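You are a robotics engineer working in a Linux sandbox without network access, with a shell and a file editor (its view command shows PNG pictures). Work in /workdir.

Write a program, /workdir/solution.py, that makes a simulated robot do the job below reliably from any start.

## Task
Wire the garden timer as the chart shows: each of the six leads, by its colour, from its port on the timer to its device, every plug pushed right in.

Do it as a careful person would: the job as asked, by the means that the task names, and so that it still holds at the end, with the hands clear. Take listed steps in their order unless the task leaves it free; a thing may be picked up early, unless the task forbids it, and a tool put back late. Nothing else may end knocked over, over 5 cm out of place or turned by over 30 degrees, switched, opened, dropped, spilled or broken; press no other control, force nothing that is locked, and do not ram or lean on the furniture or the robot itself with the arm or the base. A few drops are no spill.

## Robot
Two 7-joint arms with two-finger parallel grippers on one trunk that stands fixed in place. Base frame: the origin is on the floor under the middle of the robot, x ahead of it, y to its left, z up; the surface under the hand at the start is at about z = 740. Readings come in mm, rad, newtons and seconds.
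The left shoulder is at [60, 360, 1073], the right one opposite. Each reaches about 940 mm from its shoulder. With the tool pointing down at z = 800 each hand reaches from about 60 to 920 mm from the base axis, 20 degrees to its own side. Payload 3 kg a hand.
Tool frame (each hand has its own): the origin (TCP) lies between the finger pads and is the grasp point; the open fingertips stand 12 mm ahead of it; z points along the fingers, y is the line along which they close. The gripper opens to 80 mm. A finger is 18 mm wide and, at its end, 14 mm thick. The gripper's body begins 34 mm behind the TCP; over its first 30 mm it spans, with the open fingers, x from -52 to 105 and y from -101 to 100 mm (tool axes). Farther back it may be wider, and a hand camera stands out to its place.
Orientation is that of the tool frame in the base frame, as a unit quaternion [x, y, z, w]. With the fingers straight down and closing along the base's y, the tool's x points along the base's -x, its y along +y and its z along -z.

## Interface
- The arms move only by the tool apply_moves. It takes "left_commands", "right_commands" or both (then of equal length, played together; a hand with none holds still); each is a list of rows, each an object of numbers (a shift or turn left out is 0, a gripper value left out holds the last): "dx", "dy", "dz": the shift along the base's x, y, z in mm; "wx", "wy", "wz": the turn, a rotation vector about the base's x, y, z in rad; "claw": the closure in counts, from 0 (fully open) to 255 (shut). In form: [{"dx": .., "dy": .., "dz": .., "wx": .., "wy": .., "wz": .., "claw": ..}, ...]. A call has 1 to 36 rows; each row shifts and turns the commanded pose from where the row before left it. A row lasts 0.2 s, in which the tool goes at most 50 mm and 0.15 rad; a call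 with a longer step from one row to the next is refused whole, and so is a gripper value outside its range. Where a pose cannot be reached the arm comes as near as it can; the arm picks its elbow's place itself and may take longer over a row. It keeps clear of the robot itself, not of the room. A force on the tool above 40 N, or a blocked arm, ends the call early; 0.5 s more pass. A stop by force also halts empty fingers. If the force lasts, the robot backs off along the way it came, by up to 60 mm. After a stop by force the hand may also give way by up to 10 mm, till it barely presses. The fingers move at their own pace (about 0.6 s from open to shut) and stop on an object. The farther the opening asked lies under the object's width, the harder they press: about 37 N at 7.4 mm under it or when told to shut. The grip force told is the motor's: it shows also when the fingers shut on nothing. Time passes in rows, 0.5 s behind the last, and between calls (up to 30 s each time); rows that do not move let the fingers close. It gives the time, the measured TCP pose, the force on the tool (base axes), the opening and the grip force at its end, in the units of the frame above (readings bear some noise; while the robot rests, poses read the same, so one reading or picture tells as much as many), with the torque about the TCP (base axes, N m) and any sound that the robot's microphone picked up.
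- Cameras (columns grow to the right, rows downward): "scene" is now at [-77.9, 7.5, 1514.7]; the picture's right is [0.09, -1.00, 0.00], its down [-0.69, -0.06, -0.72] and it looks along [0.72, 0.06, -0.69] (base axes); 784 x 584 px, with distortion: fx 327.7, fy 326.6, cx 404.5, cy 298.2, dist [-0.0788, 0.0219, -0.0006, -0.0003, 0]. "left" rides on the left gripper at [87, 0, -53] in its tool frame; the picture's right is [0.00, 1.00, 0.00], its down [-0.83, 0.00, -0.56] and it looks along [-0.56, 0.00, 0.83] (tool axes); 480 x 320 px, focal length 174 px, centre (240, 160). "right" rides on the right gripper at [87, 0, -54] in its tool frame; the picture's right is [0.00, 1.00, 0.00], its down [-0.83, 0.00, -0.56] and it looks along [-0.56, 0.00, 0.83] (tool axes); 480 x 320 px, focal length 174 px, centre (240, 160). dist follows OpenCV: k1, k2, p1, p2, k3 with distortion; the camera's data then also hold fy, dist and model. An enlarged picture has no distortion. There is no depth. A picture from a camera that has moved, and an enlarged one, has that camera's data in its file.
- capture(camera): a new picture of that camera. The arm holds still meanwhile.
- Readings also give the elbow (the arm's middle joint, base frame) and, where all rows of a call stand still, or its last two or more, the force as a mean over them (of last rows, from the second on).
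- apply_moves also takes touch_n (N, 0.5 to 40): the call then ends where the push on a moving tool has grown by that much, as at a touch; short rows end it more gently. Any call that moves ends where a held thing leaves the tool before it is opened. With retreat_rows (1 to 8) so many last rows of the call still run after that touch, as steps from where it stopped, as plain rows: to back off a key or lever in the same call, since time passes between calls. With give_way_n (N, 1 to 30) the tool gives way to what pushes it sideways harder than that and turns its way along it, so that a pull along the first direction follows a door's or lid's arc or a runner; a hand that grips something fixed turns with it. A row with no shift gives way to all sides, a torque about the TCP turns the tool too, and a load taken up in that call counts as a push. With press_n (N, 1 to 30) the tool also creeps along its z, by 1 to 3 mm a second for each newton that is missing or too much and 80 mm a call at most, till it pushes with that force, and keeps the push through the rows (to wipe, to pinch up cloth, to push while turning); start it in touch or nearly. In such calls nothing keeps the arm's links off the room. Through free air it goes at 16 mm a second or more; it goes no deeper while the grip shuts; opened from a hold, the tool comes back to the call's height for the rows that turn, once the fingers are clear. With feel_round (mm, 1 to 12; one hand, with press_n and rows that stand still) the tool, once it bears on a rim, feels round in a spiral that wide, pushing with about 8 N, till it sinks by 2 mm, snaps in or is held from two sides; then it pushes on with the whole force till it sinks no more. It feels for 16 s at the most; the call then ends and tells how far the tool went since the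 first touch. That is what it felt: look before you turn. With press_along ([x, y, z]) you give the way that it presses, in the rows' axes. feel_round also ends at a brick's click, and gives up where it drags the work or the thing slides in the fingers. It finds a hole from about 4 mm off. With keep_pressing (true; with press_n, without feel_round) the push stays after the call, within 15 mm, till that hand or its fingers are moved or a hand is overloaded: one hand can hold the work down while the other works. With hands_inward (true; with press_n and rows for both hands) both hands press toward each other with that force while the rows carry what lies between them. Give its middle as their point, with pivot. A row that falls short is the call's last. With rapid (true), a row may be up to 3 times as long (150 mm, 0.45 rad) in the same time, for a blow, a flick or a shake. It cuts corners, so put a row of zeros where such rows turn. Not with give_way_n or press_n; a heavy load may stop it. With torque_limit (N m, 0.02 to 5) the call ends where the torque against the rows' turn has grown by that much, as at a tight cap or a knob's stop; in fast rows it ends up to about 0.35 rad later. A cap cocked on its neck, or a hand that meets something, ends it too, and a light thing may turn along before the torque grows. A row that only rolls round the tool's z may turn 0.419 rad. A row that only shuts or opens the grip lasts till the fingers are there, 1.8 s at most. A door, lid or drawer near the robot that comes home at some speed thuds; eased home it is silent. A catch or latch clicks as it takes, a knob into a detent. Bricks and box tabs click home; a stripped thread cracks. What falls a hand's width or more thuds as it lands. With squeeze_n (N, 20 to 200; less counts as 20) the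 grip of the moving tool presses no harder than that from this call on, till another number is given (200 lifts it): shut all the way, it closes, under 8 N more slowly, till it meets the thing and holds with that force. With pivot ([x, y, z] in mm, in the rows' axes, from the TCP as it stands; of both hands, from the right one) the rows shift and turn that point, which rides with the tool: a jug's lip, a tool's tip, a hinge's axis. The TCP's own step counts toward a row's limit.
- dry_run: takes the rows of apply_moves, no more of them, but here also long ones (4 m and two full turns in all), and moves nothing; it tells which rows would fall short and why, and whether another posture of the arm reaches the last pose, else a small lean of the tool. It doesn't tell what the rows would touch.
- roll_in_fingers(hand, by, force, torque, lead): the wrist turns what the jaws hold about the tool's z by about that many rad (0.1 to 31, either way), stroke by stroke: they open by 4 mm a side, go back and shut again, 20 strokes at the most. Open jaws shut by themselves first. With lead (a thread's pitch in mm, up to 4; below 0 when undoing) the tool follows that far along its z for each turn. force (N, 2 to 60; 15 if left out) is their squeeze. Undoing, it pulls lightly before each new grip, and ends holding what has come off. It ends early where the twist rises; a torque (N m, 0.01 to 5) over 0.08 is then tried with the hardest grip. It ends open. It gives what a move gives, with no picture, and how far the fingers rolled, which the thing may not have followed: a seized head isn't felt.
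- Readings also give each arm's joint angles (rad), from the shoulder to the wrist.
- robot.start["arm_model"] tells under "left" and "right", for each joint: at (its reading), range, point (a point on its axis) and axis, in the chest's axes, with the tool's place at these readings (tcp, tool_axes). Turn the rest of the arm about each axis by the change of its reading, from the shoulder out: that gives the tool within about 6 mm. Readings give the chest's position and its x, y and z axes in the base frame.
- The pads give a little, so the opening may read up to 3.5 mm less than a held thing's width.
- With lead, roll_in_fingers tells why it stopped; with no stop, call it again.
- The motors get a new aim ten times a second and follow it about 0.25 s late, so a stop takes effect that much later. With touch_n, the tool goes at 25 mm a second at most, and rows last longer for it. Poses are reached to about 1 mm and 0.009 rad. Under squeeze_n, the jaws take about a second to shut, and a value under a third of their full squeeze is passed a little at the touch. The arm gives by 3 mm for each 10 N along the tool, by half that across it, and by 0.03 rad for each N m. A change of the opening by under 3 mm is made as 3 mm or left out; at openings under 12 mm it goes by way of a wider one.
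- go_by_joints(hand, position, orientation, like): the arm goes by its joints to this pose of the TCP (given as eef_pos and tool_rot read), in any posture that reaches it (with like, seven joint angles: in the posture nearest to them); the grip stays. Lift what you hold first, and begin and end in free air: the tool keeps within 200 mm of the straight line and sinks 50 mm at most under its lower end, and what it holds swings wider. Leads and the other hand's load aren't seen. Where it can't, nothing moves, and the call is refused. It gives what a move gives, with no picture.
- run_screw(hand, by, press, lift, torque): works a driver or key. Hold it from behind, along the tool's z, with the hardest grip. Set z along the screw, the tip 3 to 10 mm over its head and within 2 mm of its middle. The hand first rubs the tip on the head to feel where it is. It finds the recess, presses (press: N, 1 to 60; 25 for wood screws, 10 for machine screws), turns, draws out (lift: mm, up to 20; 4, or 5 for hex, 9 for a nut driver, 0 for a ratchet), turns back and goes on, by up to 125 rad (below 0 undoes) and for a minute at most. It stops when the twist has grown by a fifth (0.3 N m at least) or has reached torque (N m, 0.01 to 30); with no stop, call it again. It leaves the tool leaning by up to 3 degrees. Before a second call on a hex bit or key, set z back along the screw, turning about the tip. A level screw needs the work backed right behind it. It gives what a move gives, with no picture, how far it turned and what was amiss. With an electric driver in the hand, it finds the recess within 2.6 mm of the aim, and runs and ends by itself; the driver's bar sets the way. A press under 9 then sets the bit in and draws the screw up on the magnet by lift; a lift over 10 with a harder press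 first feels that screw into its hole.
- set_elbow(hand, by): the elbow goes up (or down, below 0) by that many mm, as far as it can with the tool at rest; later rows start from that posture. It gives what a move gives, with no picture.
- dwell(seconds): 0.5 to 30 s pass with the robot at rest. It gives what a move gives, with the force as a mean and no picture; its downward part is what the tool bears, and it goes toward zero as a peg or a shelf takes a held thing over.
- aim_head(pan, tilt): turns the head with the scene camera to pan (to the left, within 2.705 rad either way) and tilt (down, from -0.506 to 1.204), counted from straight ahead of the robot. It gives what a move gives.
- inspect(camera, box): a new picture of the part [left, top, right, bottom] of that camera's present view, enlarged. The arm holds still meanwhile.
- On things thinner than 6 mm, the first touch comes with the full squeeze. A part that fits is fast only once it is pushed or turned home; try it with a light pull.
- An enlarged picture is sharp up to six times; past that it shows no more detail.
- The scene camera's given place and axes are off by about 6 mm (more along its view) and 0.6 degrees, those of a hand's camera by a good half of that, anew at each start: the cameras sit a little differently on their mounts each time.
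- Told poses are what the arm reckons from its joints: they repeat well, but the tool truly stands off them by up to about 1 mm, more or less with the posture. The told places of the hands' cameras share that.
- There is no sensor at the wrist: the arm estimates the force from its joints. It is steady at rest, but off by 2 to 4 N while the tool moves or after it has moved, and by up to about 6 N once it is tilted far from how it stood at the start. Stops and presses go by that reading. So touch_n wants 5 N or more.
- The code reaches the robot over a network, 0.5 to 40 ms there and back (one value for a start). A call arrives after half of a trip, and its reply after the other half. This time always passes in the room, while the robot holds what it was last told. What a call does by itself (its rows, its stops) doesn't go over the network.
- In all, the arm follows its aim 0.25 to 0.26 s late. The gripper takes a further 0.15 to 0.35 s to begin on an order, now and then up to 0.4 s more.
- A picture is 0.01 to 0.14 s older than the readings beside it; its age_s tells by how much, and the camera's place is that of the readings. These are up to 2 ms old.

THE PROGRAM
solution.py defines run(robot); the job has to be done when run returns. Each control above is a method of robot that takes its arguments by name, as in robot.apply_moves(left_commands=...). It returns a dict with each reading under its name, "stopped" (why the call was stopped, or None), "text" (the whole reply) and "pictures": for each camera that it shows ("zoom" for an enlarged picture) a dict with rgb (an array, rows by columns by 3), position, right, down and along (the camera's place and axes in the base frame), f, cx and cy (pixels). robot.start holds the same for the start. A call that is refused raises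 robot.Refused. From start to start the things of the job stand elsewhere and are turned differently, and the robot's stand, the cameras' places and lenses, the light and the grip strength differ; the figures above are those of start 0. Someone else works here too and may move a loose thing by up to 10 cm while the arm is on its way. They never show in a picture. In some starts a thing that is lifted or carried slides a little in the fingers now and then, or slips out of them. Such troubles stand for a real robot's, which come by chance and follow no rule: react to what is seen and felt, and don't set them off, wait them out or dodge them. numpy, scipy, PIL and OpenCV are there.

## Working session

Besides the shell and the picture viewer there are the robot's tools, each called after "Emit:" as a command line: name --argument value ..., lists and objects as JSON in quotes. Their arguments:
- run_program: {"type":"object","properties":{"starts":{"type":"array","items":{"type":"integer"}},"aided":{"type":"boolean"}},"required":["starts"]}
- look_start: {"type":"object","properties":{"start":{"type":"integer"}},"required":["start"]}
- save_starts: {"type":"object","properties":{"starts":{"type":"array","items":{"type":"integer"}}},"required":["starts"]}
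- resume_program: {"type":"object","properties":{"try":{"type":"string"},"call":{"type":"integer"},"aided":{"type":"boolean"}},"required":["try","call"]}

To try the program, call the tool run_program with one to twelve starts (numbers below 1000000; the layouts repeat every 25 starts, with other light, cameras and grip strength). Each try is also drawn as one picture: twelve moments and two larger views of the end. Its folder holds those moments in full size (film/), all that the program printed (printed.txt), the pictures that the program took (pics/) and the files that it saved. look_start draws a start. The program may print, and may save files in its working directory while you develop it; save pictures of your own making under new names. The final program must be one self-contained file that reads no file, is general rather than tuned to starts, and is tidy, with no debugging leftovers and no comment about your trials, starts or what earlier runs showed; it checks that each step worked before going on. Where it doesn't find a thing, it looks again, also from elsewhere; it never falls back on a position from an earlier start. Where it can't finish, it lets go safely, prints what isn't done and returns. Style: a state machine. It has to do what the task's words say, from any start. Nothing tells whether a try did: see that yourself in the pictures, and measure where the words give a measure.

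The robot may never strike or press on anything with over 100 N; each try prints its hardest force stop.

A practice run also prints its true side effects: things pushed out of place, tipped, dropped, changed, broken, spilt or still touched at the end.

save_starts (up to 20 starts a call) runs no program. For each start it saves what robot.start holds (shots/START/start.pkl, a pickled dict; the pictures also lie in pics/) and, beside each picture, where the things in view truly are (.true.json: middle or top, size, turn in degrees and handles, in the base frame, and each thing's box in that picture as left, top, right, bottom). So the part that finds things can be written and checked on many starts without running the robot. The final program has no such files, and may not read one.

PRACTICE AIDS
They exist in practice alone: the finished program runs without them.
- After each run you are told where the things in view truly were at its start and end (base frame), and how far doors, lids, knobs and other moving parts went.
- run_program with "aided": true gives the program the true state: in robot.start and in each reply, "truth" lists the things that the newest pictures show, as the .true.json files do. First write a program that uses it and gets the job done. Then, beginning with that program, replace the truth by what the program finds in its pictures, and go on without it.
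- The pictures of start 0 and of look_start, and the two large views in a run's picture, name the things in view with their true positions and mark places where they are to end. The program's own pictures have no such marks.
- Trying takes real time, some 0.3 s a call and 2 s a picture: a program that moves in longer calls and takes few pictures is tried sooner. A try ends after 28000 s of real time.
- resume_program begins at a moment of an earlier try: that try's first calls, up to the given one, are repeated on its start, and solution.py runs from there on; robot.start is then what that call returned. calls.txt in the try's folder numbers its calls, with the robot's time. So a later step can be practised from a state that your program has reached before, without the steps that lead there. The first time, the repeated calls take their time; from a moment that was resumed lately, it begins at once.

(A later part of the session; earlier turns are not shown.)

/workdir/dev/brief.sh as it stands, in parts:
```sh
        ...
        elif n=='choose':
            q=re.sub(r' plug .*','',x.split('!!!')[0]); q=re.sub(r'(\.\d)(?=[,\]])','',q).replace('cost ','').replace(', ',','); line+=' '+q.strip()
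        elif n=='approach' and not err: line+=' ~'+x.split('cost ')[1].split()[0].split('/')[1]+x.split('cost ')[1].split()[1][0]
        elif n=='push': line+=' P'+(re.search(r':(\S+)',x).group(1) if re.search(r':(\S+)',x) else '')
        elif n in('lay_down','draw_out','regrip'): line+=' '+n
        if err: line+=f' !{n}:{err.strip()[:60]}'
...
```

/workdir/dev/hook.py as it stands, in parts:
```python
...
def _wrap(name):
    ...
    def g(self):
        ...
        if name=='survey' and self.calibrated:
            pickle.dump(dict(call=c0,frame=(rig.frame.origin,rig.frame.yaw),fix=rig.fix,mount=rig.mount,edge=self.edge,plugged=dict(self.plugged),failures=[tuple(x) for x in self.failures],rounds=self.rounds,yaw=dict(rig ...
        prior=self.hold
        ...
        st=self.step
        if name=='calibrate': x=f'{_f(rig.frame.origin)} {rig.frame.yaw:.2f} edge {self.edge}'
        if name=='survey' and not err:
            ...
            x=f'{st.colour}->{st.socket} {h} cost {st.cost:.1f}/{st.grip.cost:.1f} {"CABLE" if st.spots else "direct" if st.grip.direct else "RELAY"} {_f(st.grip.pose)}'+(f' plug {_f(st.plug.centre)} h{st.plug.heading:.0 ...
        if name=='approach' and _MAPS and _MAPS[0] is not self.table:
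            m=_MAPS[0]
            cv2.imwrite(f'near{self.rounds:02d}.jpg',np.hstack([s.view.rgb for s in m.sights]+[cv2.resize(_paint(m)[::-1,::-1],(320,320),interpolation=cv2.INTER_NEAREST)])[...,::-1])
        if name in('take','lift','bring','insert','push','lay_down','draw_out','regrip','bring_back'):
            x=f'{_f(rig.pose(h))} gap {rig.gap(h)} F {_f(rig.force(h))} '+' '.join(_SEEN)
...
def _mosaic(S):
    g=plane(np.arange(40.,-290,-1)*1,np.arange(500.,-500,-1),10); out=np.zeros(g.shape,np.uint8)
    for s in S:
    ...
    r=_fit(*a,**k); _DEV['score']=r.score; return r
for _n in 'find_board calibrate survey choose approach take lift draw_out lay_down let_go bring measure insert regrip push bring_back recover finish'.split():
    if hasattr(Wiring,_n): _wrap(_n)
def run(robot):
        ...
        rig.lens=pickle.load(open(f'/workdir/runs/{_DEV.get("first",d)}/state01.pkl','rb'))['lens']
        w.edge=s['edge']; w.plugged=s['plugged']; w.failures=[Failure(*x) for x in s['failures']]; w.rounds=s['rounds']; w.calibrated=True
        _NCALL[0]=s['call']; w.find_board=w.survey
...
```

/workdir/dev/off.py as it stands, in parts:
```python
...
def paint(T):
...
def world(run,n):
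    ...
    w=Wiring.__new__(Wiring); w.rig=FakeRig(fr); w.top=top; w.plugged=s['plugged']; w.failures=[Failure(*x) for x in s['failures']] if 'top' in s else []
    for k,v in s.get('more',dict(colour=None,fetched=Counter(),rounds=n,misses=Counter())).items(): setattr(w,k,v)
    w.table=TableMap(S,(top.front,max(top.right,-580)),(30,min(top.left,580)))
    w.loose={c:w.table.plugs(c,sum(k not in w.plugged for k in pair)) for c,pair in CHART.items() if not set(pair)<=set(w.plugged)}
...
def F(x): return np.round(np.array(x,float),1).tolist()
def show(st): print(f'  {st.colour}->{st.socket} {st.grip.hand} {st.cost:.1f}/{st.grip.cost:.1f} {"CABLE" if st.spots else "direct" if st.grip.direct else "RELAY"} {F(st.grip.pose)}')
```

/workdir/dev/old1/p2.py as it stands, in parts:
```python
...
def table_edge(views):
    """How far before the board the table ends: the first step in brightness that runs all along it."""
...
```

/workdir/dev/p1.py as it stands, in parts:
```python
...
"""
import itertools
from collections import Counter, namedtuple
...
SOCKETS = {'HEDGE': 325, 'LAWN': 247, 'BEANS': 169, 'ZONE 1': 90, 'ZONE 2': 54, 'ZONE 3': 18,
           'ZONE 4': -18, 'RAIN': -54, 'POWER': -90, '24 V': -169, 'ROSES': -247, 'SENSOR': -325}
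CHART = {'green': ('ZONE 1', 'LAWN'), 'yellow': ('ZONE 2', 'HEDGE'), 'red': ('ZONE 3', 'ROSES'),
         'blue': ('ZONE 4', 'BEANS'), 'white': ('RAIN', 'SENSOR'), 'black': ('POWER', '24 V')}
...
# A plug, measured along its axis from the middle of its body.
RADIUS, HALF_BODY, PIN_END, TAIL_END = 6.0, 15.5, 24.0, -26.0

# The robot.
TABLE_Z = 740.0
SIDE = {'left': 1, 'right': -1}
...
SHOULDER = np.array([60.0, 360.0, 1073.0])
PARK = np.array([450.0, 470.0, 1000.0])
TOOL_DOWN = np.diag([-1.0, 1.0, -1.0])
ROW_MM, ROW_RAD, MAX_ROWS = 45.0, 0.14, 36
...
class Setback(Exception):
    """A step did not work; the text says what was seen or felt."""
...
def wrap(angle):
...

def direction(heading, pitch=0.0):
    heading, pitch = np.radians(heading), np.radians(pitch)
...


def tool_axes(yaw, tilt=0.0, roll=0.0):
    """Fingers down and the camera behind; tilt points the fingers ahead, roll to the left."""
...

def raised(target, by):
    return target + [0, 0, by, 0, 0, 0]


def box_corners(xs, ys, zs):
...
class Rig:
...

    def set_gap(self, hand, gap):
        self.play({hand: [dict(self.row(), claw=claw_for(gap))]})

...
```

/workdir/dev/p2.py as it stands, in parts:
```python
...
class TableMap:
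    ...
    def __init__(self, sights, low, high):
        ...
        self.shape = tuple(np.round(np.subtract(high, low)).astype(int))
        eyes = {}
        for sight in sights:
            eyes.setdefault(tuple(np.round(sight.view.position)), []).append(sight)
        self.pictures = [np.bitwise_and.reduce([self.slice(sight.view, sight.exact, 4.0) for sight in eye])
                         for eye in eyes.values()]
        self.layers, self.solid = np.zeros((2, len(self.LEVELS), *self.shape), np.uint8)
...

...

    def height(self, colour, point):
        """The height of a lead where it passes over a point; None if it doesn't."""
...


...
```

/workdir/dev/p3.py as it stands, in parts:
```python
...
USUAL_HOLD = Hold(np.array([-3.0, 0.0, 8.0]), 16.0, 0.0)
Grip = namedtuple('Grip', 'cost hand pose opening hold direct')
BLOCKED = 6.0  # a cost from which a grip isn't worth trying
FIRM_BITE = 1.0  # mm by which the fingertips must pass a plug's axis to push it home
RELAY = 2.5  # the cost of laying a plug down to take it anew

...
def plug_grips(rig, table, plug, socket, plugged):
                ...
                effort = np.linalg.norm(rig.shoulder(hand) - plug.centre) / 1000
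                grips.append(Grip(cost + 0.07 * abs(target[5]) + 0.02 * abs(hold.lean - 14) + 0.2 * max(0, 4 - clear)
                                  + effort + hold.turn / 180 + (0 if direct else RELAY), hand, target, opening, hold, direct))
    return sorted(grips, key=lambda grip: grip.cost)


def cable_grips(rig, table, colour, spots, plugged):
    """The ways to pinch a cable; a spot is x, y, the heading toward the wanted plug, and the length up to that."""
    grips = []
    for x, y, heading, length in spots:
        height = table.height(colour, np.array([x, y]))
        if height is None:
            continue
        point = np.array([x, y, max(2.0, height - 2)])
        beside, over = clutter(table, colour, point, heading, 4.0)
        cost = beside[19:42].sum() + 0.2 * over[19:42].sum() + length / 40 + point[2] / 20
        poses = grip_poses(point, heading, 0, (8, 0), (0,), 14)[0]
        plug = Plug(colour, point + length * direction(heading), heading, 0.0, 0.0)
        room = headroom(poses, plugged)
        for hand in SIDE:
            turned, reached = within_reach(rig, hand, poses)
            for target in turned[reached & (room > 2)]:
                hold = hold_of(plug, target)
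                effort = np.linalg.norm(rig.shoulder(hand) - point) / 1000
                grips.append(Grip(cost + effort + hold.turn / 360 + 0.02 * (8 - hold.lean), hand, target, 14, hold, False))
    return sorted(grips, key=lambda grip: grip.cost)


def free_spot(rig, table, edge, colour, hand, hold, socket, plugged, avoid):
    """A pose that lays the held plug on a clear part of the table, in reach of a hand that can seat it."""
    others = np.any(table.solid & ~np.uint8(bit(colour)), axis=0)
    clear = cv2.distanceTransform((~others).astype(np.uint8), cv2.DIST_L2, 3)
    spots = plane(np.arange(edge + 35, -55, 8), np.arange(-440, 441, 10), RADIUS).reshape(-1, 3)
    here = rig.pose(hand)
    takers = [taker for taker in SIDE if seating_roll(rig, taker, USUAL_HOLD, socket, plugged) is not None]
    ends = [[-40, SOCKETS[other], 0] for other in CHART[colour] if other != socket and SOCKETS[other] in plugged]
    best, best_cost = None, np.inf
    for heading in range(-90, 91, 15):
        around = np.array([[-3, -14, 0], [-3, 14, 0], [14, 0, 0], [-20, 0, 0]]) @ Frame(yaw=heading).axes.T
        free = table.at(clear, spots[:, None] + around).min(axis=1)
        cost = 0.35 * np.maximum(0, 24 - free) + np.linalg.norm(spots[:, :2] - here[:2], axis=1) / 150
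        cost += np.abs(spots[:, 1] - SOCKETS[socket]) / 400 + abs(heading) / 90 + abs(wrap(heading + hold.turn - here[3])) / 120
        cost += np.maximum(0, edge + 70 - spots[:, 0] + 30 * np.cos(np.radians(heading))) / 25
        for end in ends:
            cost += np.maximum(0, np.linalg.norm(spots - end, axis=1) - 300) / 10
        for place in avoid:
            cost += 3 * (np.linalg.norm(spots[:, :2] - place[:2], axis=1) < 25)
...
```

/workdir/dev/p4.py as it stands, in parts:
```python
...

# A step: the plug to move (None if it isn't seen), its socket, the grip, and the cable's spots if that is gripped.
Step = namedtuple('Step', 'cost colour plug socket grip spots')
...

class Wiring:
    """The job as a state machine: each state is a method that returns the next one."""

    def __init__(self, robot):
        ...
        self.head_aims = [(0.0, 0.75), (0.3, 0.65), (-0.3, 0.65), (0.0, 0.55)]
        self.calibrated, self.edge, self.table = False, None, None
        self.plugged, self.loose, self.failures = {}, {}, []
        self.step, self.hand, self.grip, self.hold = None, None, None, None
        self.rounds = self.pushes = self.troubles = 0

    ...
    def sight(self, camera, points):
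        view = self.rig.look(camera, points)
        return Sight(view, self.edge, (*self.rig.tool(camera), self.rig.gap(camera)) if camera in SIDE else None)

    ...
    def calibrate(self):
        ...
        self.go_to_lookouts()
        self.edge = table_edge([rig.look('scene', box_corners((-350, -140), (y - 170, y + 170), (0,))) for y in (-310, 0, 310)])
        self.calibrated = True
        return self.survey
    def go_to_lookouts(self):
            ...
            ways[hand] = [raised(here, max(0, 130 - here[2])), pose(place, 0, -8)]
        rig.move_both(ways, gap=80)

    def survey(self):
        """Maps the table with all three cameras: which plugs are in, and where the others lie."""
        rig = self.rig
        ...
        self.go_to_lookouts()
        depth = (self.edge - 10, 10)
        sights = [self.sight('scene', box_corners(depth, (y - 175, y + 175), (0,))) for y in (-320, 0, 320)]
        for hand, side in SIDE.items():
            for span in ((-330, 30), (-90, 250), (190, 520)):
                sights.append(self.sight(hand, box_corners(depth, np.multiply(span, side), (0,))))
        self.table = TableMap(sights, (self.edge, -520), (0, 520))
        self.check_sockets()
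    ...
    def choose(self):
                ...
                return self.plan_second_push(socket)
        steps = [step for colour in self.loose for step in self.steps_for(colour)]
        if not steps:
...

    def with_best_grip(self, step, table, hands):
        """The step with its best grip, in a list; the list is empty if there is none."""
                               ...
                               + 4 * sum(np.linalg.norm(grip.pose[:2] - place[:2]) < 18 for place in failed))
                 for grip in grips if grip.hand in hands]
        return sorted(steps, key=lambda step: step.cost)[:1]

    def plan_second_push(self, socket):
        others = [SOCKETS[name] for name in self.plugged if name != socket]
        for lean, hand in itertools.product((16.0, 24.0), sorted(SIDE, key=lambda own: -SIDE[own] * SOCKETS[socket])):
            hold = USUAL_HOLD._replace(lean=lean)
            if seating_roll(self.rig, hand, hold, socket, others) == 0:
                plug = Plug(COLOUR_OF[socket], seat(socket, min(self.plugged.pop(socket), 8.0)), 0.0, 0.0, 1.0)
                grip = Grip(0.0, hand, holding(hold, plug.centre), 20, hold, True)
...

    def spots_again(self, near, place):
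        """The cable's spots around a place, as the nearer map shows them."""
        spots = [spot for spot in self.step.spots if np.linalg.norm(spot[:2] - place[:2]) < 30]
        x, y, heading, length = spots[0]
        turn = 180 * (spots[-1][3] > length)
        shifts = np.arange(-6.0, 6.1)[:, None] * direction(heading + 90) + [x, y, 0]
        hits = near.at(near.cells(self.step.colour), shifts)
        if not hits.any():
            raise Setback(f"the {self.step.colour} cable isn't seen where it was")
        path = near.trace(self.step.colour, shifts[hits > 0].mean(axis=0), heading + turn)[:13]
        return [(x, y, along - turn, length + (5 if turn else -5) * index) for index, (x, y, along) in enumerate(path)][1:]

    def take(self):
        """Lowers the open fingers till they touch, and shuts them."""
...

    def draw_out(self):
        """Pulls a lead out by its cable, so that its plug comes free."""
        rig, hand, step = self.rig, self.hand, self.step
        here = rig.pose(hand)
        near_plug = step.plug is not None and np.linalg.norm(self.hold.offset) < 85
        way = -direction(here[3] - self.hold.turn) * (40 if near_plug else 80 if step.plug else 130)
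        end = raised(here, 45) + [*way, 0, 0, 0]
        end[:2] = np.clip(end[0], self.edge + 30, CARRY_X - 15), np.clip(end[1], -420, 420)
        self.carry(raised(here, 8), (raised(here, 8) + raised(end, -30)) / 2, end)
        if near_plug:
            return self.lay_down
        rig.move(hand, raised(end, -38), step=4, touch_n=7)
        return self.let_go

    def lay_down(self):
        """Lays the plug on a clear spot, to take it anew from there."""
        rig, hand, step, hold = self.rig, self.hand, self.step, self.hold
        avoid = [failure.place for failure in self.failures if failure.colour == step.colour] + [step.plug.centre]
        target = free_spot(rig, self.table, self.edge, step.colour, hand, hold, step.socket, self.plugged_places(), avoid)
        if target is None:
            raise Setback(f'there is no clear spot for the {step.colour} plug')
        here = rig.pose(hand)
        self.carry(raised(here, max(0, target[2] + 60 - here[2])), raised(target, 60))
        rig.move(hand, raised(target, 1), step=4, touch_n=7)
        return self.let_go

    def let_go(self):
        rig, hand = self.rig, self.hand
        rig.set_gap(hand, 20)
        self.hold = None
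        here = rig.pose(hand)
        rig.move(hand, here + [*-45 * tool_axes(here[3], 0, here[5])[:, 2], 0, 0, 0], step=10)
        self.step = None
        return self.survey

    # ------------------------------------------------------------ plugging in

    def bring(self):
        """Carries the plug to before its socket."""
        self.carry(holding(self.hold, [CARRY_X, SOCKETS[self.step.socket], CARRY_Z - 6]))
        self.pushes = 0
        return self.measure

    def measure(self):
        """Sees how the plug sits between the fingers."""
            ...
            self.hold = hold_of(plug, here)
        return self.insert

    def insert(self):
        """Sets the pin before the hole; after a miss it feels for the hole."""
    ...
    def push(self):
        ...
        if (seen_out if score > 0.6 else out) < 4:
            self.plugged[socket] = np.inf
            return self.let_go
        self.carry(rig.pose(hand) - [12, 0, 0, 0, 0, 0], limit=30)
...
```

View /workdir/dev/v/a.png

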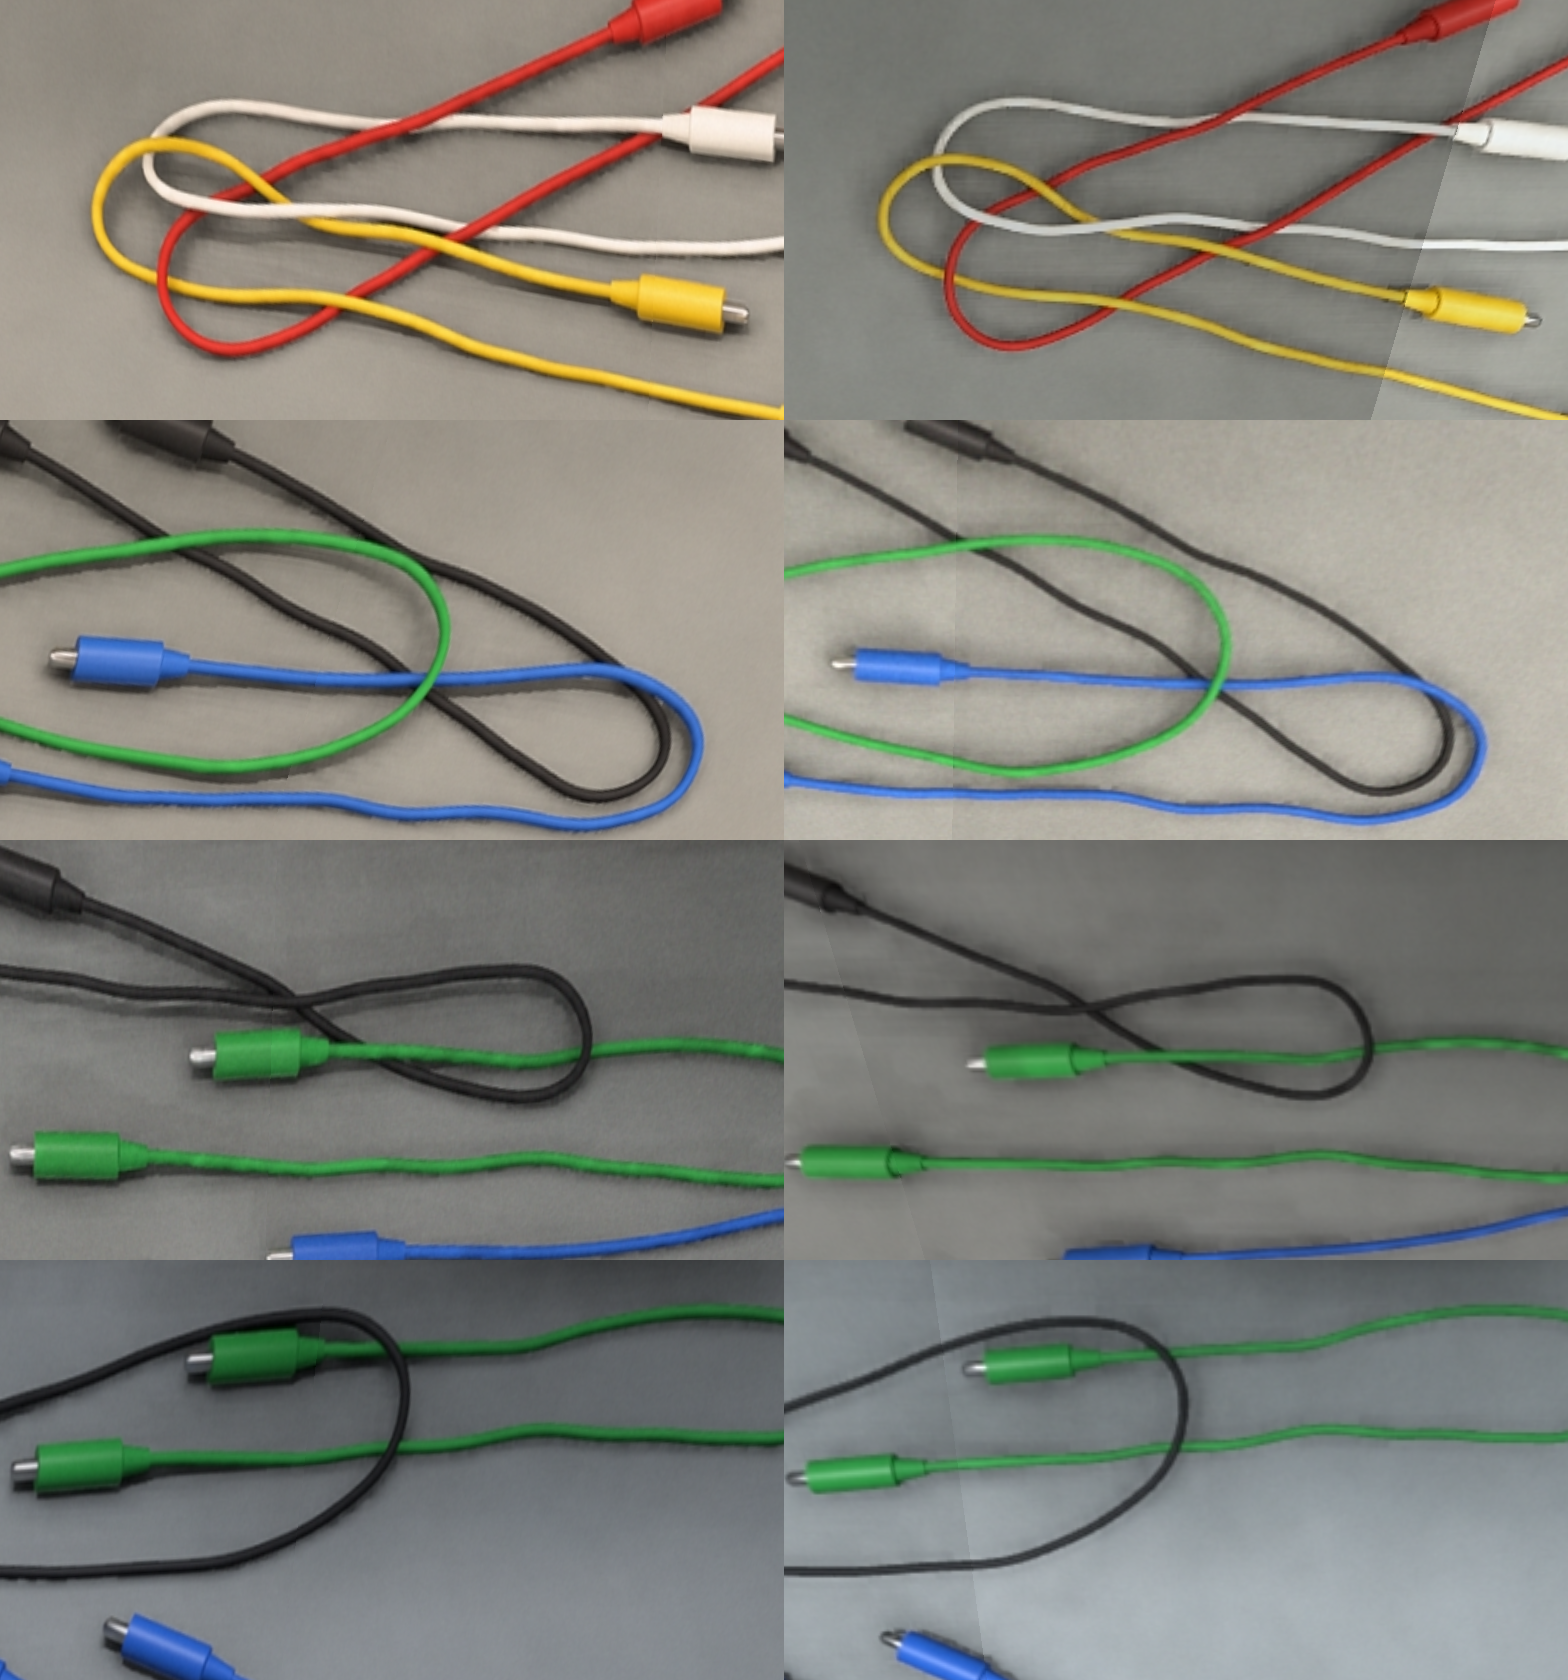

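```bash
cd /workdir/dev && python - <<'E'
s=open('p2.py').read()
s=s.replace('''        eyes = {}
        for sight in sights:
            eyes.setdefault(tuple(np.round(sight.view.position)), []).append(sight)
''','''        eyes = {}
        for sight in sights:
            first = next(other for other in sights if np.linalg.norm(other.view.position - sight.view.position) < 5)
            eyes.setdefault(first, []).append(sight)
''')
s=s.replace('''    def height(self, colour, point):''','''    def longest_stretch(self, colour):
        """A piece of a lead that is traced without a plug to begin from."""
        cells = np.argwhere(cv2.erode(self.cells(colour).astype(np.uint8), disc(1)))
        seeds = cells[len(cells) // 6::max(1, len(cells) // 3)] + self.low
        paths = [self.trace(colour, seed, heading) for seed in seeds for heading in range(0, 360, 45)]
        return max(paths, key=len, default=np.zeros((0, 3)))

    def height(self, colour, point):''')
open('p2.py','w').write(s)

s=open('p1.py').read()
s=s.replace('''RADIUS, HALF_BODY, PIN_END, TAIL_END = 6.0, 15.5, 24.0, -26.0
''','''RADIUS, HALF_BODY, PIN_END, TAIL_END = 6.0, 15.5, 24.0, -26.0
CABLE_LENGTH = 450.0
''')
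s=s.replace('''TOOL_DOWN =''','''ELBOW_OUT = [-0.5, 0.55, 0.8, 1.56, -0.35, 1.3, 0.3]  # joint angles that keep an arm out of the head's view
TOOL_DOWN =''')
s=s.replace('''def direction(heading''','''def bearing(way):
    return np.degrees(np.arctan2(way[1], way[0]))


def direction(heading''')
s=s.replace('''def raised(target, by):
    return target + [0, 0, by, 0, 0, 0]
''','''def shifted(target, by):
    return target + [*by, 0, 0, 0]


def raised(target, by):
    return shifted(target, (0, 0, by))
''')
s=s.replace('''    def set_gap(self''','''    def spread_elbow(self, hand):
        if SIDE[hand] * self.reading[hand + '_elbow'][1] < SHOULDER[1] - 20:
            place, turn = ([float(part) for part in self.reading[hand + name]] for name in ('_eef_pos', '_tool_rot'))
            with contextlib.suppress(self.robot.Refused):
                self.reading = self.robot.go_by_joints(hand=hand, position=place, orientation=turn, like=ELBOW_OUT)

    def set_gap(self''')
s=s.replace('import itertools','import contextlib\nimport itertools')
open('p1.py','w').write(s)

s=open('p3.py').read()
s=s.replace('''Grip = namedtuple('Grip', 'cost hand pose opening hold direct')
''','''Grip = namedtuple('Grip', 'cost hand pose opening hold direct')
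# A spot on a cable: its place and heading, the heading toward the plug, and the length that would hang from there.
Spot = namedtuple('Spot', 'point heading toward length cost')
''')
s=s.replace('''                grips.append(Grip(cost + 0.07 * abs(target[5]) + 0.02 * abs(hold.lean - 14) + 0.2 * max(0, 4 - clear)
                                  + effort + hold.turn / 180 + (0 if direct else RELAY), hand, target, opening, hold, direct))
''','''                effort += 0.07 * abs(target[5]) + 0.02 * abs(hold.lean - 14) + hold.turn / 180 + (0 if direct else RELAY)
                risk = 0.2 * max(0, 4 - clear) + 1.2 * max(0, FIRM_BITE + 0.5 - bite)
                grips.append(Grip(cost + effort + risk, hand, target, opening, hold, direct))
''')
a=s.index('def cable_grips(')
s=s[:a]+'''def cable_grips(rig, table, colour, spots, plugged):
    """The ways to pinch a cable, the best first; their holds count the cable as straight up to the plug."""
    grips = []
    for spot in spots:
        height = table.height(colour, spot.point)
        if height is None:
            continue
        point = np.append(spot.point, max(2.0, height - 2))
        beside, over = clutter(table, colour, point, spot.heading, 4.0)
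        cost = spot.cost + beside[19:42].sum() + 0.2 * over[19:42].sum() + point[2] / 20
        poses = grip_poses(point, spot.heading, 0, (0, 8, 16), (0,), 14)[0]
        room = headroom(poses, plugged)
        for hand in SIDE:
            turned, reached = within_reach(rig, hand, poses)
            for target, clear in zip(turned[reached & (room > 2)], room[reached & (room > 2)]):
                offset = (point + spot.length * direction(spot.toward) - target[:3]) @ tool_axes(*target[3:])
                hold = Hold(offset, target[4], wrap(target[3] - spot.toward))
                effort = np.linalg.norm(rig.shoulder(hand) - point) / 1000 + abs(hold.turn) / 360 + 0.04 * hold.lean
                grips.append(Grip(cost + effort + 0.15 * max(0, 6 - clear), hand, target, 14, hold, False))
    return sorted(grips, key=lambda grip: grip.cost)


def bend_spots(path):
    """Spots about the middle of a lead that is traced from one of its plugs; its bend is the best."""
    spots = []
    for index, (x, y, heading) in list(enumerate(path))[20:70]:
        toward, aside = bearing(path[0, :2] - (x, y)), abs(5 * index - CABLE_LENGTH / 2)
        cost = aside / 50 + 1.5 * abs(np.cos(np.radians(heading - toward)))
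        spots.append(Spot(np.array([x, y]), heading, toward, CABLE_LENGTH / 2 + aside - TAIL_END, cost))
    return spots


def end_spots(path, from_loose_end):
    """Spots toward the loose end of a lead that is traced from that plug or from the one in its socket."""
    spots = []
    for index, (x, y, heading) in list(enumerate(path))[3:40] if from_loose_end else list(enumerate(path))[16:]:
        length = (5 * index if from_loose_end else CABLE_LENGTH - 5 * index) - TAIL_END
        spots.append(Spot(np.array([x, y]), heading, heading + 180 * from_loose_end, length, max(length, 60) / 50))
    return spots


def clearance(table, bits):
    return cv2.distanceTransform((~np.any(table.solid & np.uint8(bits), axis=0)).astype(np.uint8), cv2.DIST_L2, 3)


def side_spot(rig, table, top, colour, hand, hold):
    """The hand's last pose when it lays a whole lead beside the others, the plugs toward the board; or None."""
    ys = np.arange(400.0, max(401, min(500, (top.left if hand == 'left' else -top.right) - 75)), 5) * SIDE[hand]
    free = table.at(clearance(table, ~np.uint8(bit(colour))), plane(np.arange(-170, -40, 5), np.append(ys, 0), 0))
    y = ys[np.argmin(np.maximum(0, 55 - free[:, :-1].min(axis=0)) + np.abs(ys) / 20)]
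    poses, reached = within_reach(rig, hand, np.array([pose((top.front - 70, y, 20), hold.turn, hold.lean)]))
    return poses[0] if reached[0] else None


def free_spot(rig, table, top, colour, hand, hold, socket, plugged, avoid):
    """A pose that lays the held plug on a clear part of the table, in reach of a hand that can seat it."""
    clear, own = clearance(table, ~np.uint8(bit(colour))), clearance(table, bit(colour))
    spots = plane(np.arange(top.front + 35, -55, 8), np.arange(-440, 441, 10), RADIUS).reshape(-1, 3)
    here, length = rig.pose(hand), np.linalg.norm(hold.offset)
    takers = [taker for taker in SIDE if seating_roll(rig, taker, USUAL_HOLD, socket, plugged) is not None]
    anchors = [seat(other) for other in CHART[colour] if other != socket and SOCKETS[other] in plugged]
    best, best_cost = None, np.inf
    for heading in range(-90, 91, 15):
        shifts = np.hstack([spots, np.zeros_like(spots)])
        poses, reached = within_reach(rig, hand, holding(hold, np.zeros(3), heading) + shifts)
        around = spots[:, None] + np.array([[-3, -14, 0], [-3, 14, 0], [14, 0, 0], [-20, 0, 0]]) @ Frame(yaw=heading).axes.T
        cost = 0.35 * np.maximum(0, 24 - table.at(clear, around).min(axis=1))
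        cost += 0.1 * np.maximum(0, 20 - table.at(own, around).min(axis=1))
        cost += np.linalg.norm(spots[:, :2] - here[:2], axis=1) / 150 + np.abs(poses[:, 3] - here[3]) / 120
        cost += np.abs(spots[:, 1] - SOCKETS[socket]) / 400 + abs(heading) / 90
        cost += np.maximum(0, top.front + 70 - spots[:, 0] + 30 * np.cos(np.radians(heading))) / 25
        for anchor in anchors:
            cost += np.maximum(0, np.linalg.norm(poses[:, :3] - anchor, axis=1) + length + 90 - CABLE_LENGTH) / 10
        for place in avoid:
            cost += 3 * (np.linalg.norm(spots[:, :2] - place[:2], axis=1) < 35)
        again = holding(USUAL_HOLD, np.zeros(3), heading) + shifts
        margins = [again + [*offset, 0, turn, 0, 0] for *offset, turn in ((20, 20, 15), (20, -20, -15))]
        retaken = np.any([np.all([within_reach(rig, taker, tried)[1] for tried in margins], axis=0)
                          for taker in takers], axis=0)
        order = np.flatnonzero(reached & retaken & (cost < best_cost))
        order = order[np.argsort(cost[order])][:300]
        if len(order):
            fits = np.min([headroom(tried[order], plugged) for tried in (poses, *margins)], axis=0) > 3
            if fits.any():
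                best, best_cost = poses[order[fits][0]], cost[order[fits][0]]
    return best
'''
open('p3.py','w').write(s)

s=open('p4.py').read()
a=s.index('# A step:'); b=s.index('class Wiring')
s=s[:a]+'''# A step: the plug to move, if it is seen; its socket, or None to lay out the whole lead; and the cable's spots
# if that is to be pinched instead of the plug.
Step = namedtuple('Step', 'cost colour plug socket grip spots')
Failure = namedtuple('Failure', 'colour place by_cable')
LEAD_ORDER = ('yellow', 'blue', 'green', 'black', 'white', 'red')  # each finished loop covers few of the later leads
LOOKOUT = np.array([700.0, 260.0, 1020.0])
CARRY_X, CARRY_Z = -100.0, 72.0
PUSH_N, SNAG_N = 30.0, 14.0
MAX_ROUNDS = 90


'''+s[b:]
s=s.replace('''        self.calibrated, self.edge, self.table = False, None, None
        self.plugged, self.loose, self.failures = {}, {}, []
        self.step, self.hand, self.grip, self.hold = None, None, None, None
''','''        self.calibrated, self.top, self.table = False, None, None
        self.plugged, self.loose, self.failures = {}, {}, []
        self.laid_out, self.tries = Counter(), Counter()
        self.step, self.hand, self.hold = None, None, None
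''')
s=s.replace("Sight(view, self.edge,","Sight(view, self.top,")
s=s.replace('''        self.edge = table_edge([rig.look('scene', box_corners((-350, -140), (y - 170, y + 170), (0,))) for y in (-310, 0, 310)])
''','''        self.top = table_top([rig.look('scene', box_corners((-350, -20), (y - 260, y + 260), (0,))) for y in (-510, 0, 510)])
''')
s=s.replace('''        rig.move_both(ways, gap=80)
''','''        rig.move_both(ways, gap=80)
        for hand in SIDE:
            rig.spread_elbow(hand)
''')
s=s.replace('''        depth = (self.edge - 10, 10)
        sights = [self.sight('scene', box_corners(depth, (y - 175, y + 175), (0,))) for y in (-320, 0, 320)]
''','''        depth = (self.top.front - 10, 30)
        sights = [self.sight('scene', box_corners(depth, (y - 195, y + 195), (0,))) for y in (-370, 0, 370)]
''').replace("(190, 520))","(190, 570))")
s=s.replace("TableMap(sights, (self.edge, -520), (0, 520))","TableMap(sights, (self.top.front, max(self.top.right, -570)), (30, min(self.top.left, 570)))")
a=s.index("        steps = [step for colour in self.loose for step"); b=s.index("    def with_best_grip")
s=s[:a]+'''        covers = {colour: self.table.lying_on(colour) for colour in self.loose}
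        for colour in sorted(self.loose, key=lambda own: self.turn_of(own, covers[own])):
            empty = [socket for socket in CHART[colour] if socket not in self.plugged]
            steps = self.first_steps(colour, covers[colour]) if len(empty) == 2 else self.last_steps(colour, empty[0])
            if steps:
                self.step = min(steps, key=lambda step: step.cost)
                self.hand = self.step.grip.hand
                self.tries[colour] += 1
                return self.approach
        raise Setback('no plug or cable can be gripped')

    def turn_of(self, colour, cover):
        """A lead that is begun is finished, unless it keeps failing; else the one goes first that lies on top."""
        begun = self.laid_out[colour] or any(socket in self.plugged for socket in CHART[colour])
        under = sum(votes // 2 for other, votes in cover.items() if other in self.loose)
        return self.tries[colour] // 8, not begun, under, LEAD_ORDER.index(colour)

    def path_from(self, colour, centre, heading):
        return self.table.trace(colour, centre + TAIL_END * direction(heading), heading + 180)

    def first_steps(self, colour, cover):
        """A lead that lies free is taken by a plug; any other is drawn out by its bend and laid at the side."""
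        plugs = self.loose[colour]
        ways = [[found for socket in CHART[colour] for found in
                 self.with_best_grip(Step(self.detour(plug, socket), colour, plug, socket, None, None), self.table, SIDE)]
                for plug in plugs]
        hardest = max(min((step.grip.cost for step in own), default=9) for own in ways) if len(plugs) == 2 else 9
        covered = max(cover.values(), default=0) > min(self.laid_out[colour], 1)
        steps = [step._replace(cost=step.cost + 8 * covered + 1.5 * np.clip(hardest - 4, 0, 5)) for own in ways for step in own]
        paths = [self.path_from(colour, plug.centre, plug.heading) for plug in plugs]
        spots = [spot for path in paths for spot in bend_spots(path)] or bend_spots(self.table.longest_stretch(colour))
        return steps + self.with_best_grip(Step(5 + 4 * self.laid_out[colour], colour, None, None, None, spots), self.table, SIDE)

    def last_steps(self, colour, socket):
        """The second plug is taken by its body, or else fetched by its cable."""
        steps = []
        for plug in self.loose[colour]:
            step = Step(0.0, colour, plug, socket, None, None)
            spots = end_spots(self.path_from(colour, plug.centre, plug.heading), True)
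            steps += self.with_best_grip(step, self.table, SIDE)
            steps += self.with_best_grip(step._replace(cost=BLOCKED, spots=spots), self.table, SIDE)
        other = next(name for name in CHART[colour] if name != socket)
        spots = end_spots(self.path_from(colour, seat(other), 0.0), False)
        return steps + self.with_best_grip(Step(BLOCKED + RELAY, colour, None, socket, None, spots), self.table, SIDE)

    def detour(self, plug, socket):
        """The way to the socket; each end of a lead is to stay on its own side, so that the lead gets no twist."""
        cost = abs(SOCKETS[socket] - plug.centre[1]) / 300
        for other in self.loose[plug.colour]:
            if other is not plug:
                on_the_left = np.cross(direction(plug.heading) + direction(other.heading), plug.centre - other.centre)[2] > 0
                cost += on_the_left != (SOCKETS[socket] == max(SOCKETS[name] for name in CHART[plug.colour]))
        return cost

'''+s[b:]
s=s.replace('''                 for grip in grips if grip.hand in hands]
        return sorted(steps, key=lambda step: step.cost)[:1]
''','''                 for grip in grips if grip.hand in hands]
        for found in sorted(steps, key=lambda step: step.cost):
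            if step.socket or self.side_spot(found.grip.hand, step.colour, found.grip.hold) is not None:
                return [found]
        return []

    def side_spot(self, hand, colour, hold):
        return side_spot(self.rig, self.table, self.top, colour, hand, hold)
''')
a=s.index("    def spots_again"); b=s.index("    def take(")
s=s[:a]+'''    def spots_again(self, near, place):
        """The cable's spots around a place, as the nearer map shows them."""
        spots, cells = [], near.cells(self.step.colour)
        for spot in self.step.spots:
            line = spot.point + np.arange(-7.0, 7.1)[:, None] * direction(spot.heading + 90)[:2]
            hits = near.at(cells, line) > 0
            if hits.any() and np.linalg.norm(spot.point - place[:2]) < 35:
                spots.append(spot._replace(point=line[hits].mean(axis=0)))
        if not spots:
            raise Setback(f"the {self.step.colour} cable isn't seen where it was")
        return spots

'''+s[b:]
a=s.index("    def draw_out"); b=s.index("    def let_go(")
s=s[:a]+'''    def draw_out(self):
        """Pulls the pinched cable away from its plugs, out from under what lies on it."""
        rig, hand, top = self.rig, self.hand, self.top
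        here, whole = rig.pose(hand), self.step.socket is None
        far_from_plug = np.linalg.norm(self.hold.offset) > 170
        end = shifted(here, -direction(here[3] - self.hold.turn) * (200 if whole else 150 if far_from_plug else 50))
        end[:2] = np.clip(end[0], top.front + 50, CARRY_X - 20), np.clip(end[1], top.right + 45, top.left - 45)
        self.carry(raised(here, 10), raised(end, 90 if whole else 45))
        if whole or not far_from_plug:
            return self.lay_out
        rig.move(hand, raised(end, 5), step=4, touch_n=7)
        return self.let_go

    def lay_out(self):
        """Lifts the cable till its plugs hang free, and lays it down straight, the plugs first."""
        hand, step, hold = self.hand, self.step, self.hold
        target = self.clear_spot() if step.socket else self.side_spot(hand, step.colour, hold)
        length, here = np.linalg.norm(hold.offset), self.rig.pose(hand)
        reach, hang = min(length, CABLE_LENGTH / 2 - TAIL_END) * direction(target[3] - hold.turn), length + 30
        way = [raised(shifted(target, ahead * reach), up * hang) for ahead, up in ((1, 1), (0.86, 0.8), (0.43, 0.5), (0, 0.02))]
        self.carry(raised((3 * here + way[0]) / 4, 0.6 * (way[0][2] - here[2])), *way)
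        self.laid_out[step.colour] += step.socket is None
        return self.let_go

    def clear_spot(self):
        step = self.step
        avoid = [failure.place for failure in self.failures if failure.colour == step.colour]
        avoid += [plug.centre for plug in self.loose.get(step.colour, ())]
        target = free_spot(self.rig, self.table, self.top, step.colour, self.hand, self.hold, step.socket,
                           self.plugged_places(), avoid)
        if target is None:
            raise Setback(f'there is no clear spot for the {step.colour} plug')
        return target

    def lay_down(self):
        """Lays the plug on a clear spot, to take it anew from there."""
        here, target = self.rig.pose(self.hand), self.clear_spot()
        self.carry(raised(here, max(0, target[2] + 60 - here[2])), raised(target, 60))
        self.rig.move(self.hand, raised(target, 1), step=4, touch_n=7)
        return self.let_go

'''+s[b:]
a=s.index("    def measure"); b=s.index("    def insert(")
s=s[:a]+s[b:]
s=s.replace("        return self.measure\n","        return self.insert\n")
s=s.replace('''            self.plugged[socket] = np.inf
            return self.let_go''','''            self.plugged[socket], self.tries[self.step.colour] = np.inf, 0
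            return self.let_go''')
open('p4.py','w').write(s)

s=open('hook.py').read()
s=s.replace("edge=self.edge,","top=tuple(self.top),more=dict(laid_out=Counter(self.laid_out),tries=Counter(self.tries)),")
s=s.replace("edge {self.edge}","top {self.top}").replace("w.edge=s['edge'];","w.top=TableTop(*s['top']); w.__dict__.update(s['more']);")
s=s.replace("lift draw_out lay_down let_go","lift draw_out lay_out lay_down let_go").replace("'lay_down','draw_out'","'lay_down','lay_out','draw_out'")
s=s.replace("np.arange(500.,-500,-1)","np.arange(560.,-560,-1)")
s=s.replace('''{"CABLE" if st.spots else''','''{"BEND" if st.socket is None else "CABLE" if st.spots else''')
s=s.replace('''        if name=='approach' and _MAPS''','''        if name=='choose': x+=' cover '+' '.join(f'{c[:3]}<'+','.join(f'{o[:3]}{n}' for o,n in v.items()) for c in self.loose for v in [self.table.lying_on(c)] if v)
        if name=='approach' and _MAPS''')
open('hook.py','w').write(s)
s=open('brief.sh').read().replace("n in('lay_down',","n in('lay_out','lay_down',").replace("q=re.sub(r' plug .*','',x.split('!!!')[0]);","q=re.sub(r' (plug|cover) .*','',x.split('!!!')[0]);")
open('brief.sh','w').write(s)
s=open('off.py').read().replace("dict(colour=None,fetched=Counter(),rounds=n,misses=Counter())","dict(laid_out=Counter(),tries=Counter())").replace("    w.table=Table","    w.rounds=n\n    w.table=Table").replace("580","570")
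open('off.py','w').write(s)
E
cat > t8.py <<'E'
from off import *
for run,n in (('012_start0',1),('012_start0',14),('012_start1',1),('012_start3',1),('012_start3',11),('013_start3',3)):
    w=world(run,n); t=time.time(); print(run,n)
    for c in w.loose:
        empty=[k for k in CHART[c] if k not in w.plugged]; cov=w.table.lying_on(c)
        st=w.first_steps(c,cov) if len(empty)==2 else w.last_steps(c,empty[0])
        st=sorted(st,key=lambda s:s.cost)
        for s in st[:1]+[s for s in st[1:] if bool(s.spots)!=bool(st[0].spots)][:1]: show(s)
    print(round(time.time()-t,2))
E
python t8.py
```

```text
012_start0 1
  green->None right 6.6/1.6 CABLE [-120.1, -401.9, 12.0, 170.2, 0.0, 0.0]
  green->LAWN right 15.9/3.3 RELAY [-135.5, -132.4, 14.0, 89.5, 16.2, 0.0]
  yellow->ZONE 2 left 1.0/0.8 direct [-138.3, -10.7, 14.1, -91.9, 17.0, 0.0]
  yellow->None left 7.0/2.0 CABLE [-111.9, 259.7, 12.0, -7.9, 0.0, 0.0]
  red->None left 6.8/1.8 CABLE [-61.6, 344.6, 12.0, 6.5, 0.0, 0.0]
  red->ZONE 3 left 8.7/2.0 direct [-72.4, 76.2, 16.5, -90.1, 0.9, 12.0]
  blue->ZONE 4 right 1.4/0.7 direct [-170.7, -223.8, 14.0, 93.0, 16.1, 0.0]
  blue->None right 6.7/1.7 CABLE [-181.3, -424.5, 12.0, 171.0, 0.0, 0.0]
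  white->RAIN left 2.2/1.7 direct [-171.5, 83.0, 14.0, -72.0, 16.3, 0.0]
  white->None left 6.9/1.9 CABLE [-251.7, 272.3, 12.0, 6.0, 0.0, 0.0]
  black->None right 8.9/3.9 CABLE [-108.7, -302.1, 12.0, 123.0, 0.0, 0.0]
  black->POWER left 21.7/6.6 RELAY [-59.6, -43.7, 17.4, 73.5, 0.2, -15.0]
1.48
012_start0 14
  green->None right 6.7/1.7 CABLE [-120.6, -402.5, 12.0, 174.5, 0.0, 0.0]
  green->ZONE 1 right 41.4/25.0 RELAY [-118.5, -204.9, 14.0, 96.5, 15.9, 0.0]
  blue->None right 6.7/1.7 CABLE [-180.9, -424.8, 12.0, 171.0, 0.0, 0.0]
  blue->ZONE 4 right 24.0/15.8 direct [-170.4, -229.5, 14.0, 93.0, 16.3, 0.0]
  black->POWER right 12.8/4.3 CABLE [-86.1, -163.1, 51.0, 30.0, 0.0, 0.0]
0.78
012_start1 1
  green->ZONE 1 right 1.2/0.7 direct [-129.7, -57.8, 14.1, 94.8, 16.5, 0.0]
  green->None right 8.7/3.7 CABLE [-182.8, -234.6, 12.0, 124.8, 0.0, 0.0]
  yellow->None left 7.3/2.3 CABLE [-129.3, 335.2, 12.0, -184.3, 0.0, 0.0]
  yellow->ZONE 2 left 8.8/0.8 direct [-204.6, 72.4, 14.1, -103.9, 16.6, 0.0]
  red->None left 8.4/3.4 CABLE [-172.2, 296.6, 12.0, -122.0, 0.0, 0.0]
  red->ROSES right 14.5/3.1 direct [-58.7, 59.3, 17.5, -62.4, 0.5, 15.0]
  blue->None right 8.5/3.5 CABLE [-208.9, -260.5, 12.0, 98.1, 0.0, 0.0]
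  blue->ZONE 4 right 9.1/0.7 direct [-158.4, -146.6, 14.0, 86.1, 15.8, 0.0]
  white->None left 11.7/6.7 CABLE [-131.5, 261.3, 12.0, -84.3, 0.0, 0.0]
  white->SENSOR left 15.3/3.3 RELAY [-133.1, 46.1, 14.0, -84.8, 16.3, 0.0]
  black->None right 8.5/3.5 CABLE [-187.5, -279.4, 12.0, 46.2, 0.0, 0.0]
  black->POWER right 17.2/5.7 RELAY [-76.1, -88.5, 16.7, 64.2, 1.6, -12.0]
1.73
012_start3 1
  green->None right 6.7/1.7 CABLE [-62.0, -400.6, 12.0, -1.1, 0.0, 0.0]
  green->LAWN right 19.9/4.4 RELAY [-97.8, -130.5, 16.6, 95.5, 0.9, -12.0]
  yellow->HEDGE left 1.2/0.8 direct [-181.9, 204.9, 14.0, -65.7, 16.1, 0.0]
  yellow->None left 7.3/2.3 CABLE [-240.8, 356.9, 12.0, -71.8, 0.0, 0.0]
  red->ZONE 3 left 3.4/2.9 direct [-52.0, 169.7, 17.4, -78.0, -0.1, 15.0]
  red->None left 6.4/1.4 CABLE [-146.7, 338.8, 12.0, -144.0, 0.0, 0.0]
  blue->ZONE 4 right 2.1/1.6 direct [-165.1, -162.9, 14.0, 67.1, 16.1, 0.0]
  blue->None right 7.7/2.7 CABLE [-250.0, -345.5, 12.0, 25.1, 0.0, 0.0]
  white->None left 6.8/1.8 CABLE [-77.4, 374.8, 12.0, -1.2, 0.0, 0.0]
  white->RAIN left 10.5/1.0 direct [-125.6, 111.4, 14.1, -96.9, 17.0, 0.0]
  black->None right 7.0/2.0 CABLE [-72.0, -243.1, 12.0, 14.3, 0.0, 0.0]
  black->POWER right 11.0/0.8 direct [-150.4, 5.1, 14.1, 110.4, 16.6, 0.0]
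1.6
012_start3 11
  green->None right 7.2/2.2 CABLE [-62.4, -402.0, 13.1, 4.2, 8.0, 0.0]
  green->ZONE 1 right 35.2/18.7 RELAY [-59.7, -199.0, 17.5, 94.2, 0.3, -15.0]
  blue->None right 7.7/2.7 CABLE [-250.7, -345.4, 12.0, 24.6, 0.0, 0.0]
  blue->ZONE 4 right 42.5/26.5 direct [-165.2, -163.6, 13.9, 66.6, 15.2, 0.0]
0.58
013_start3 3
  green->None right 6.9/1.9 CABLE [-67.5, -399.3, 12.0, 160.5, 0.0, 0.0]
  green->LAWN right 20.6/4.4 RELAY [-98.0, -130.8, 16.5, 95.4, 0.8, -12.0]
  yellow->ZONE 2 left 1.0/0.7 direct [-184.8, 131.8, 14.0, -65.8, 16.0, 0.0]
  yellow->None left 7.3/2.3 CABLE [-241.0, 355.5, 12.0, -77.8, 0.0, 0.0]
  red->ZONE 3 left 3.2/1.9 direct [-77.2, 128.6, 16.5, -90.8, 0.5, 12.0]
  red->None left 6.8/1.8 CABLE [-133.7, 372.4, 12.0, -121.3, 0.0, 0.0]
  blue->ZONE 4 right 6.5/3.3 direct [-132.4, -501.0, 14.0, -9.6, 15.3, 0.0]
  blue->None right 8.5/3.5 CABLE [-250.8, -458.8, 12.0, 0.3, 0.0, 0.0]
  white->None left 8.9/3.9 CABLE [-250.1, 440.5, 12.0, 2.1, 0.0, 0.0]
  white->RAIN left 12.4/5.4 direct [-90.3, 422.6, 13.9, -3.9, 14.8, 0.0]
  black->POWER right 3.0/0.8 direct [-150.4, 4.1, 14.1, 110.4, 16.8, 0.0]
  black->None right 6.7/1.7 CABLE [-72.3, -244.3, 12.0, 8.2, 0.0, 0.0]
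1.45
```

```bash
cd /workdir/dev && cat > t9.py <<'E'
from off import *
w=world('013_start3',3)
im=paint(w.table)[::-1,::-1]
print(w.loose['white'],w.loose['blue'])
S=w.table.sights
grid([cv2.resize(im,None,fx=1.3,fy=1.3,interpolation=cv2.INTER_NEAREST),np.hstack([S[2].view.rgb[:400],np.pad(S[5].view.rgb,((0,80),(0,0),(0,0)))])],1,'v/a.png',1)
E
python t9.py
```

```text
[Plug(colour='white', centre=array([-85.43096229, 422.29649164,   6.67675779]), heading=np.float64(-3.94404977640923), pitch=np.float64(-1.220392967196294), score=np.float64(0.8597931634812128)), Plug(colour='white', centre=array([-125.83781548,  458.69892054,    6.76702408]), heading=np.float64(-5.320622062135612), pitch=np.float64(-0.4360036921012972), score=np.float64(0.8586215518769764))] [Plug(colour='blue', centre=array([-130.57221547, -501.34072538,    7.22242378]), heading=np.float64(-9.597852911834025), pitch=np.float64(-0.659734157738746), score=np.float64(0.9842738196963355)), Plug(colour='blue', centre=array([ -66.33802787, -468.06502829,    7.13904102]), heading=np.float64(0.339206313855442), pitch=np.float64(-1.5518674269158534), score=np.float64(0.968506722223191))]
```

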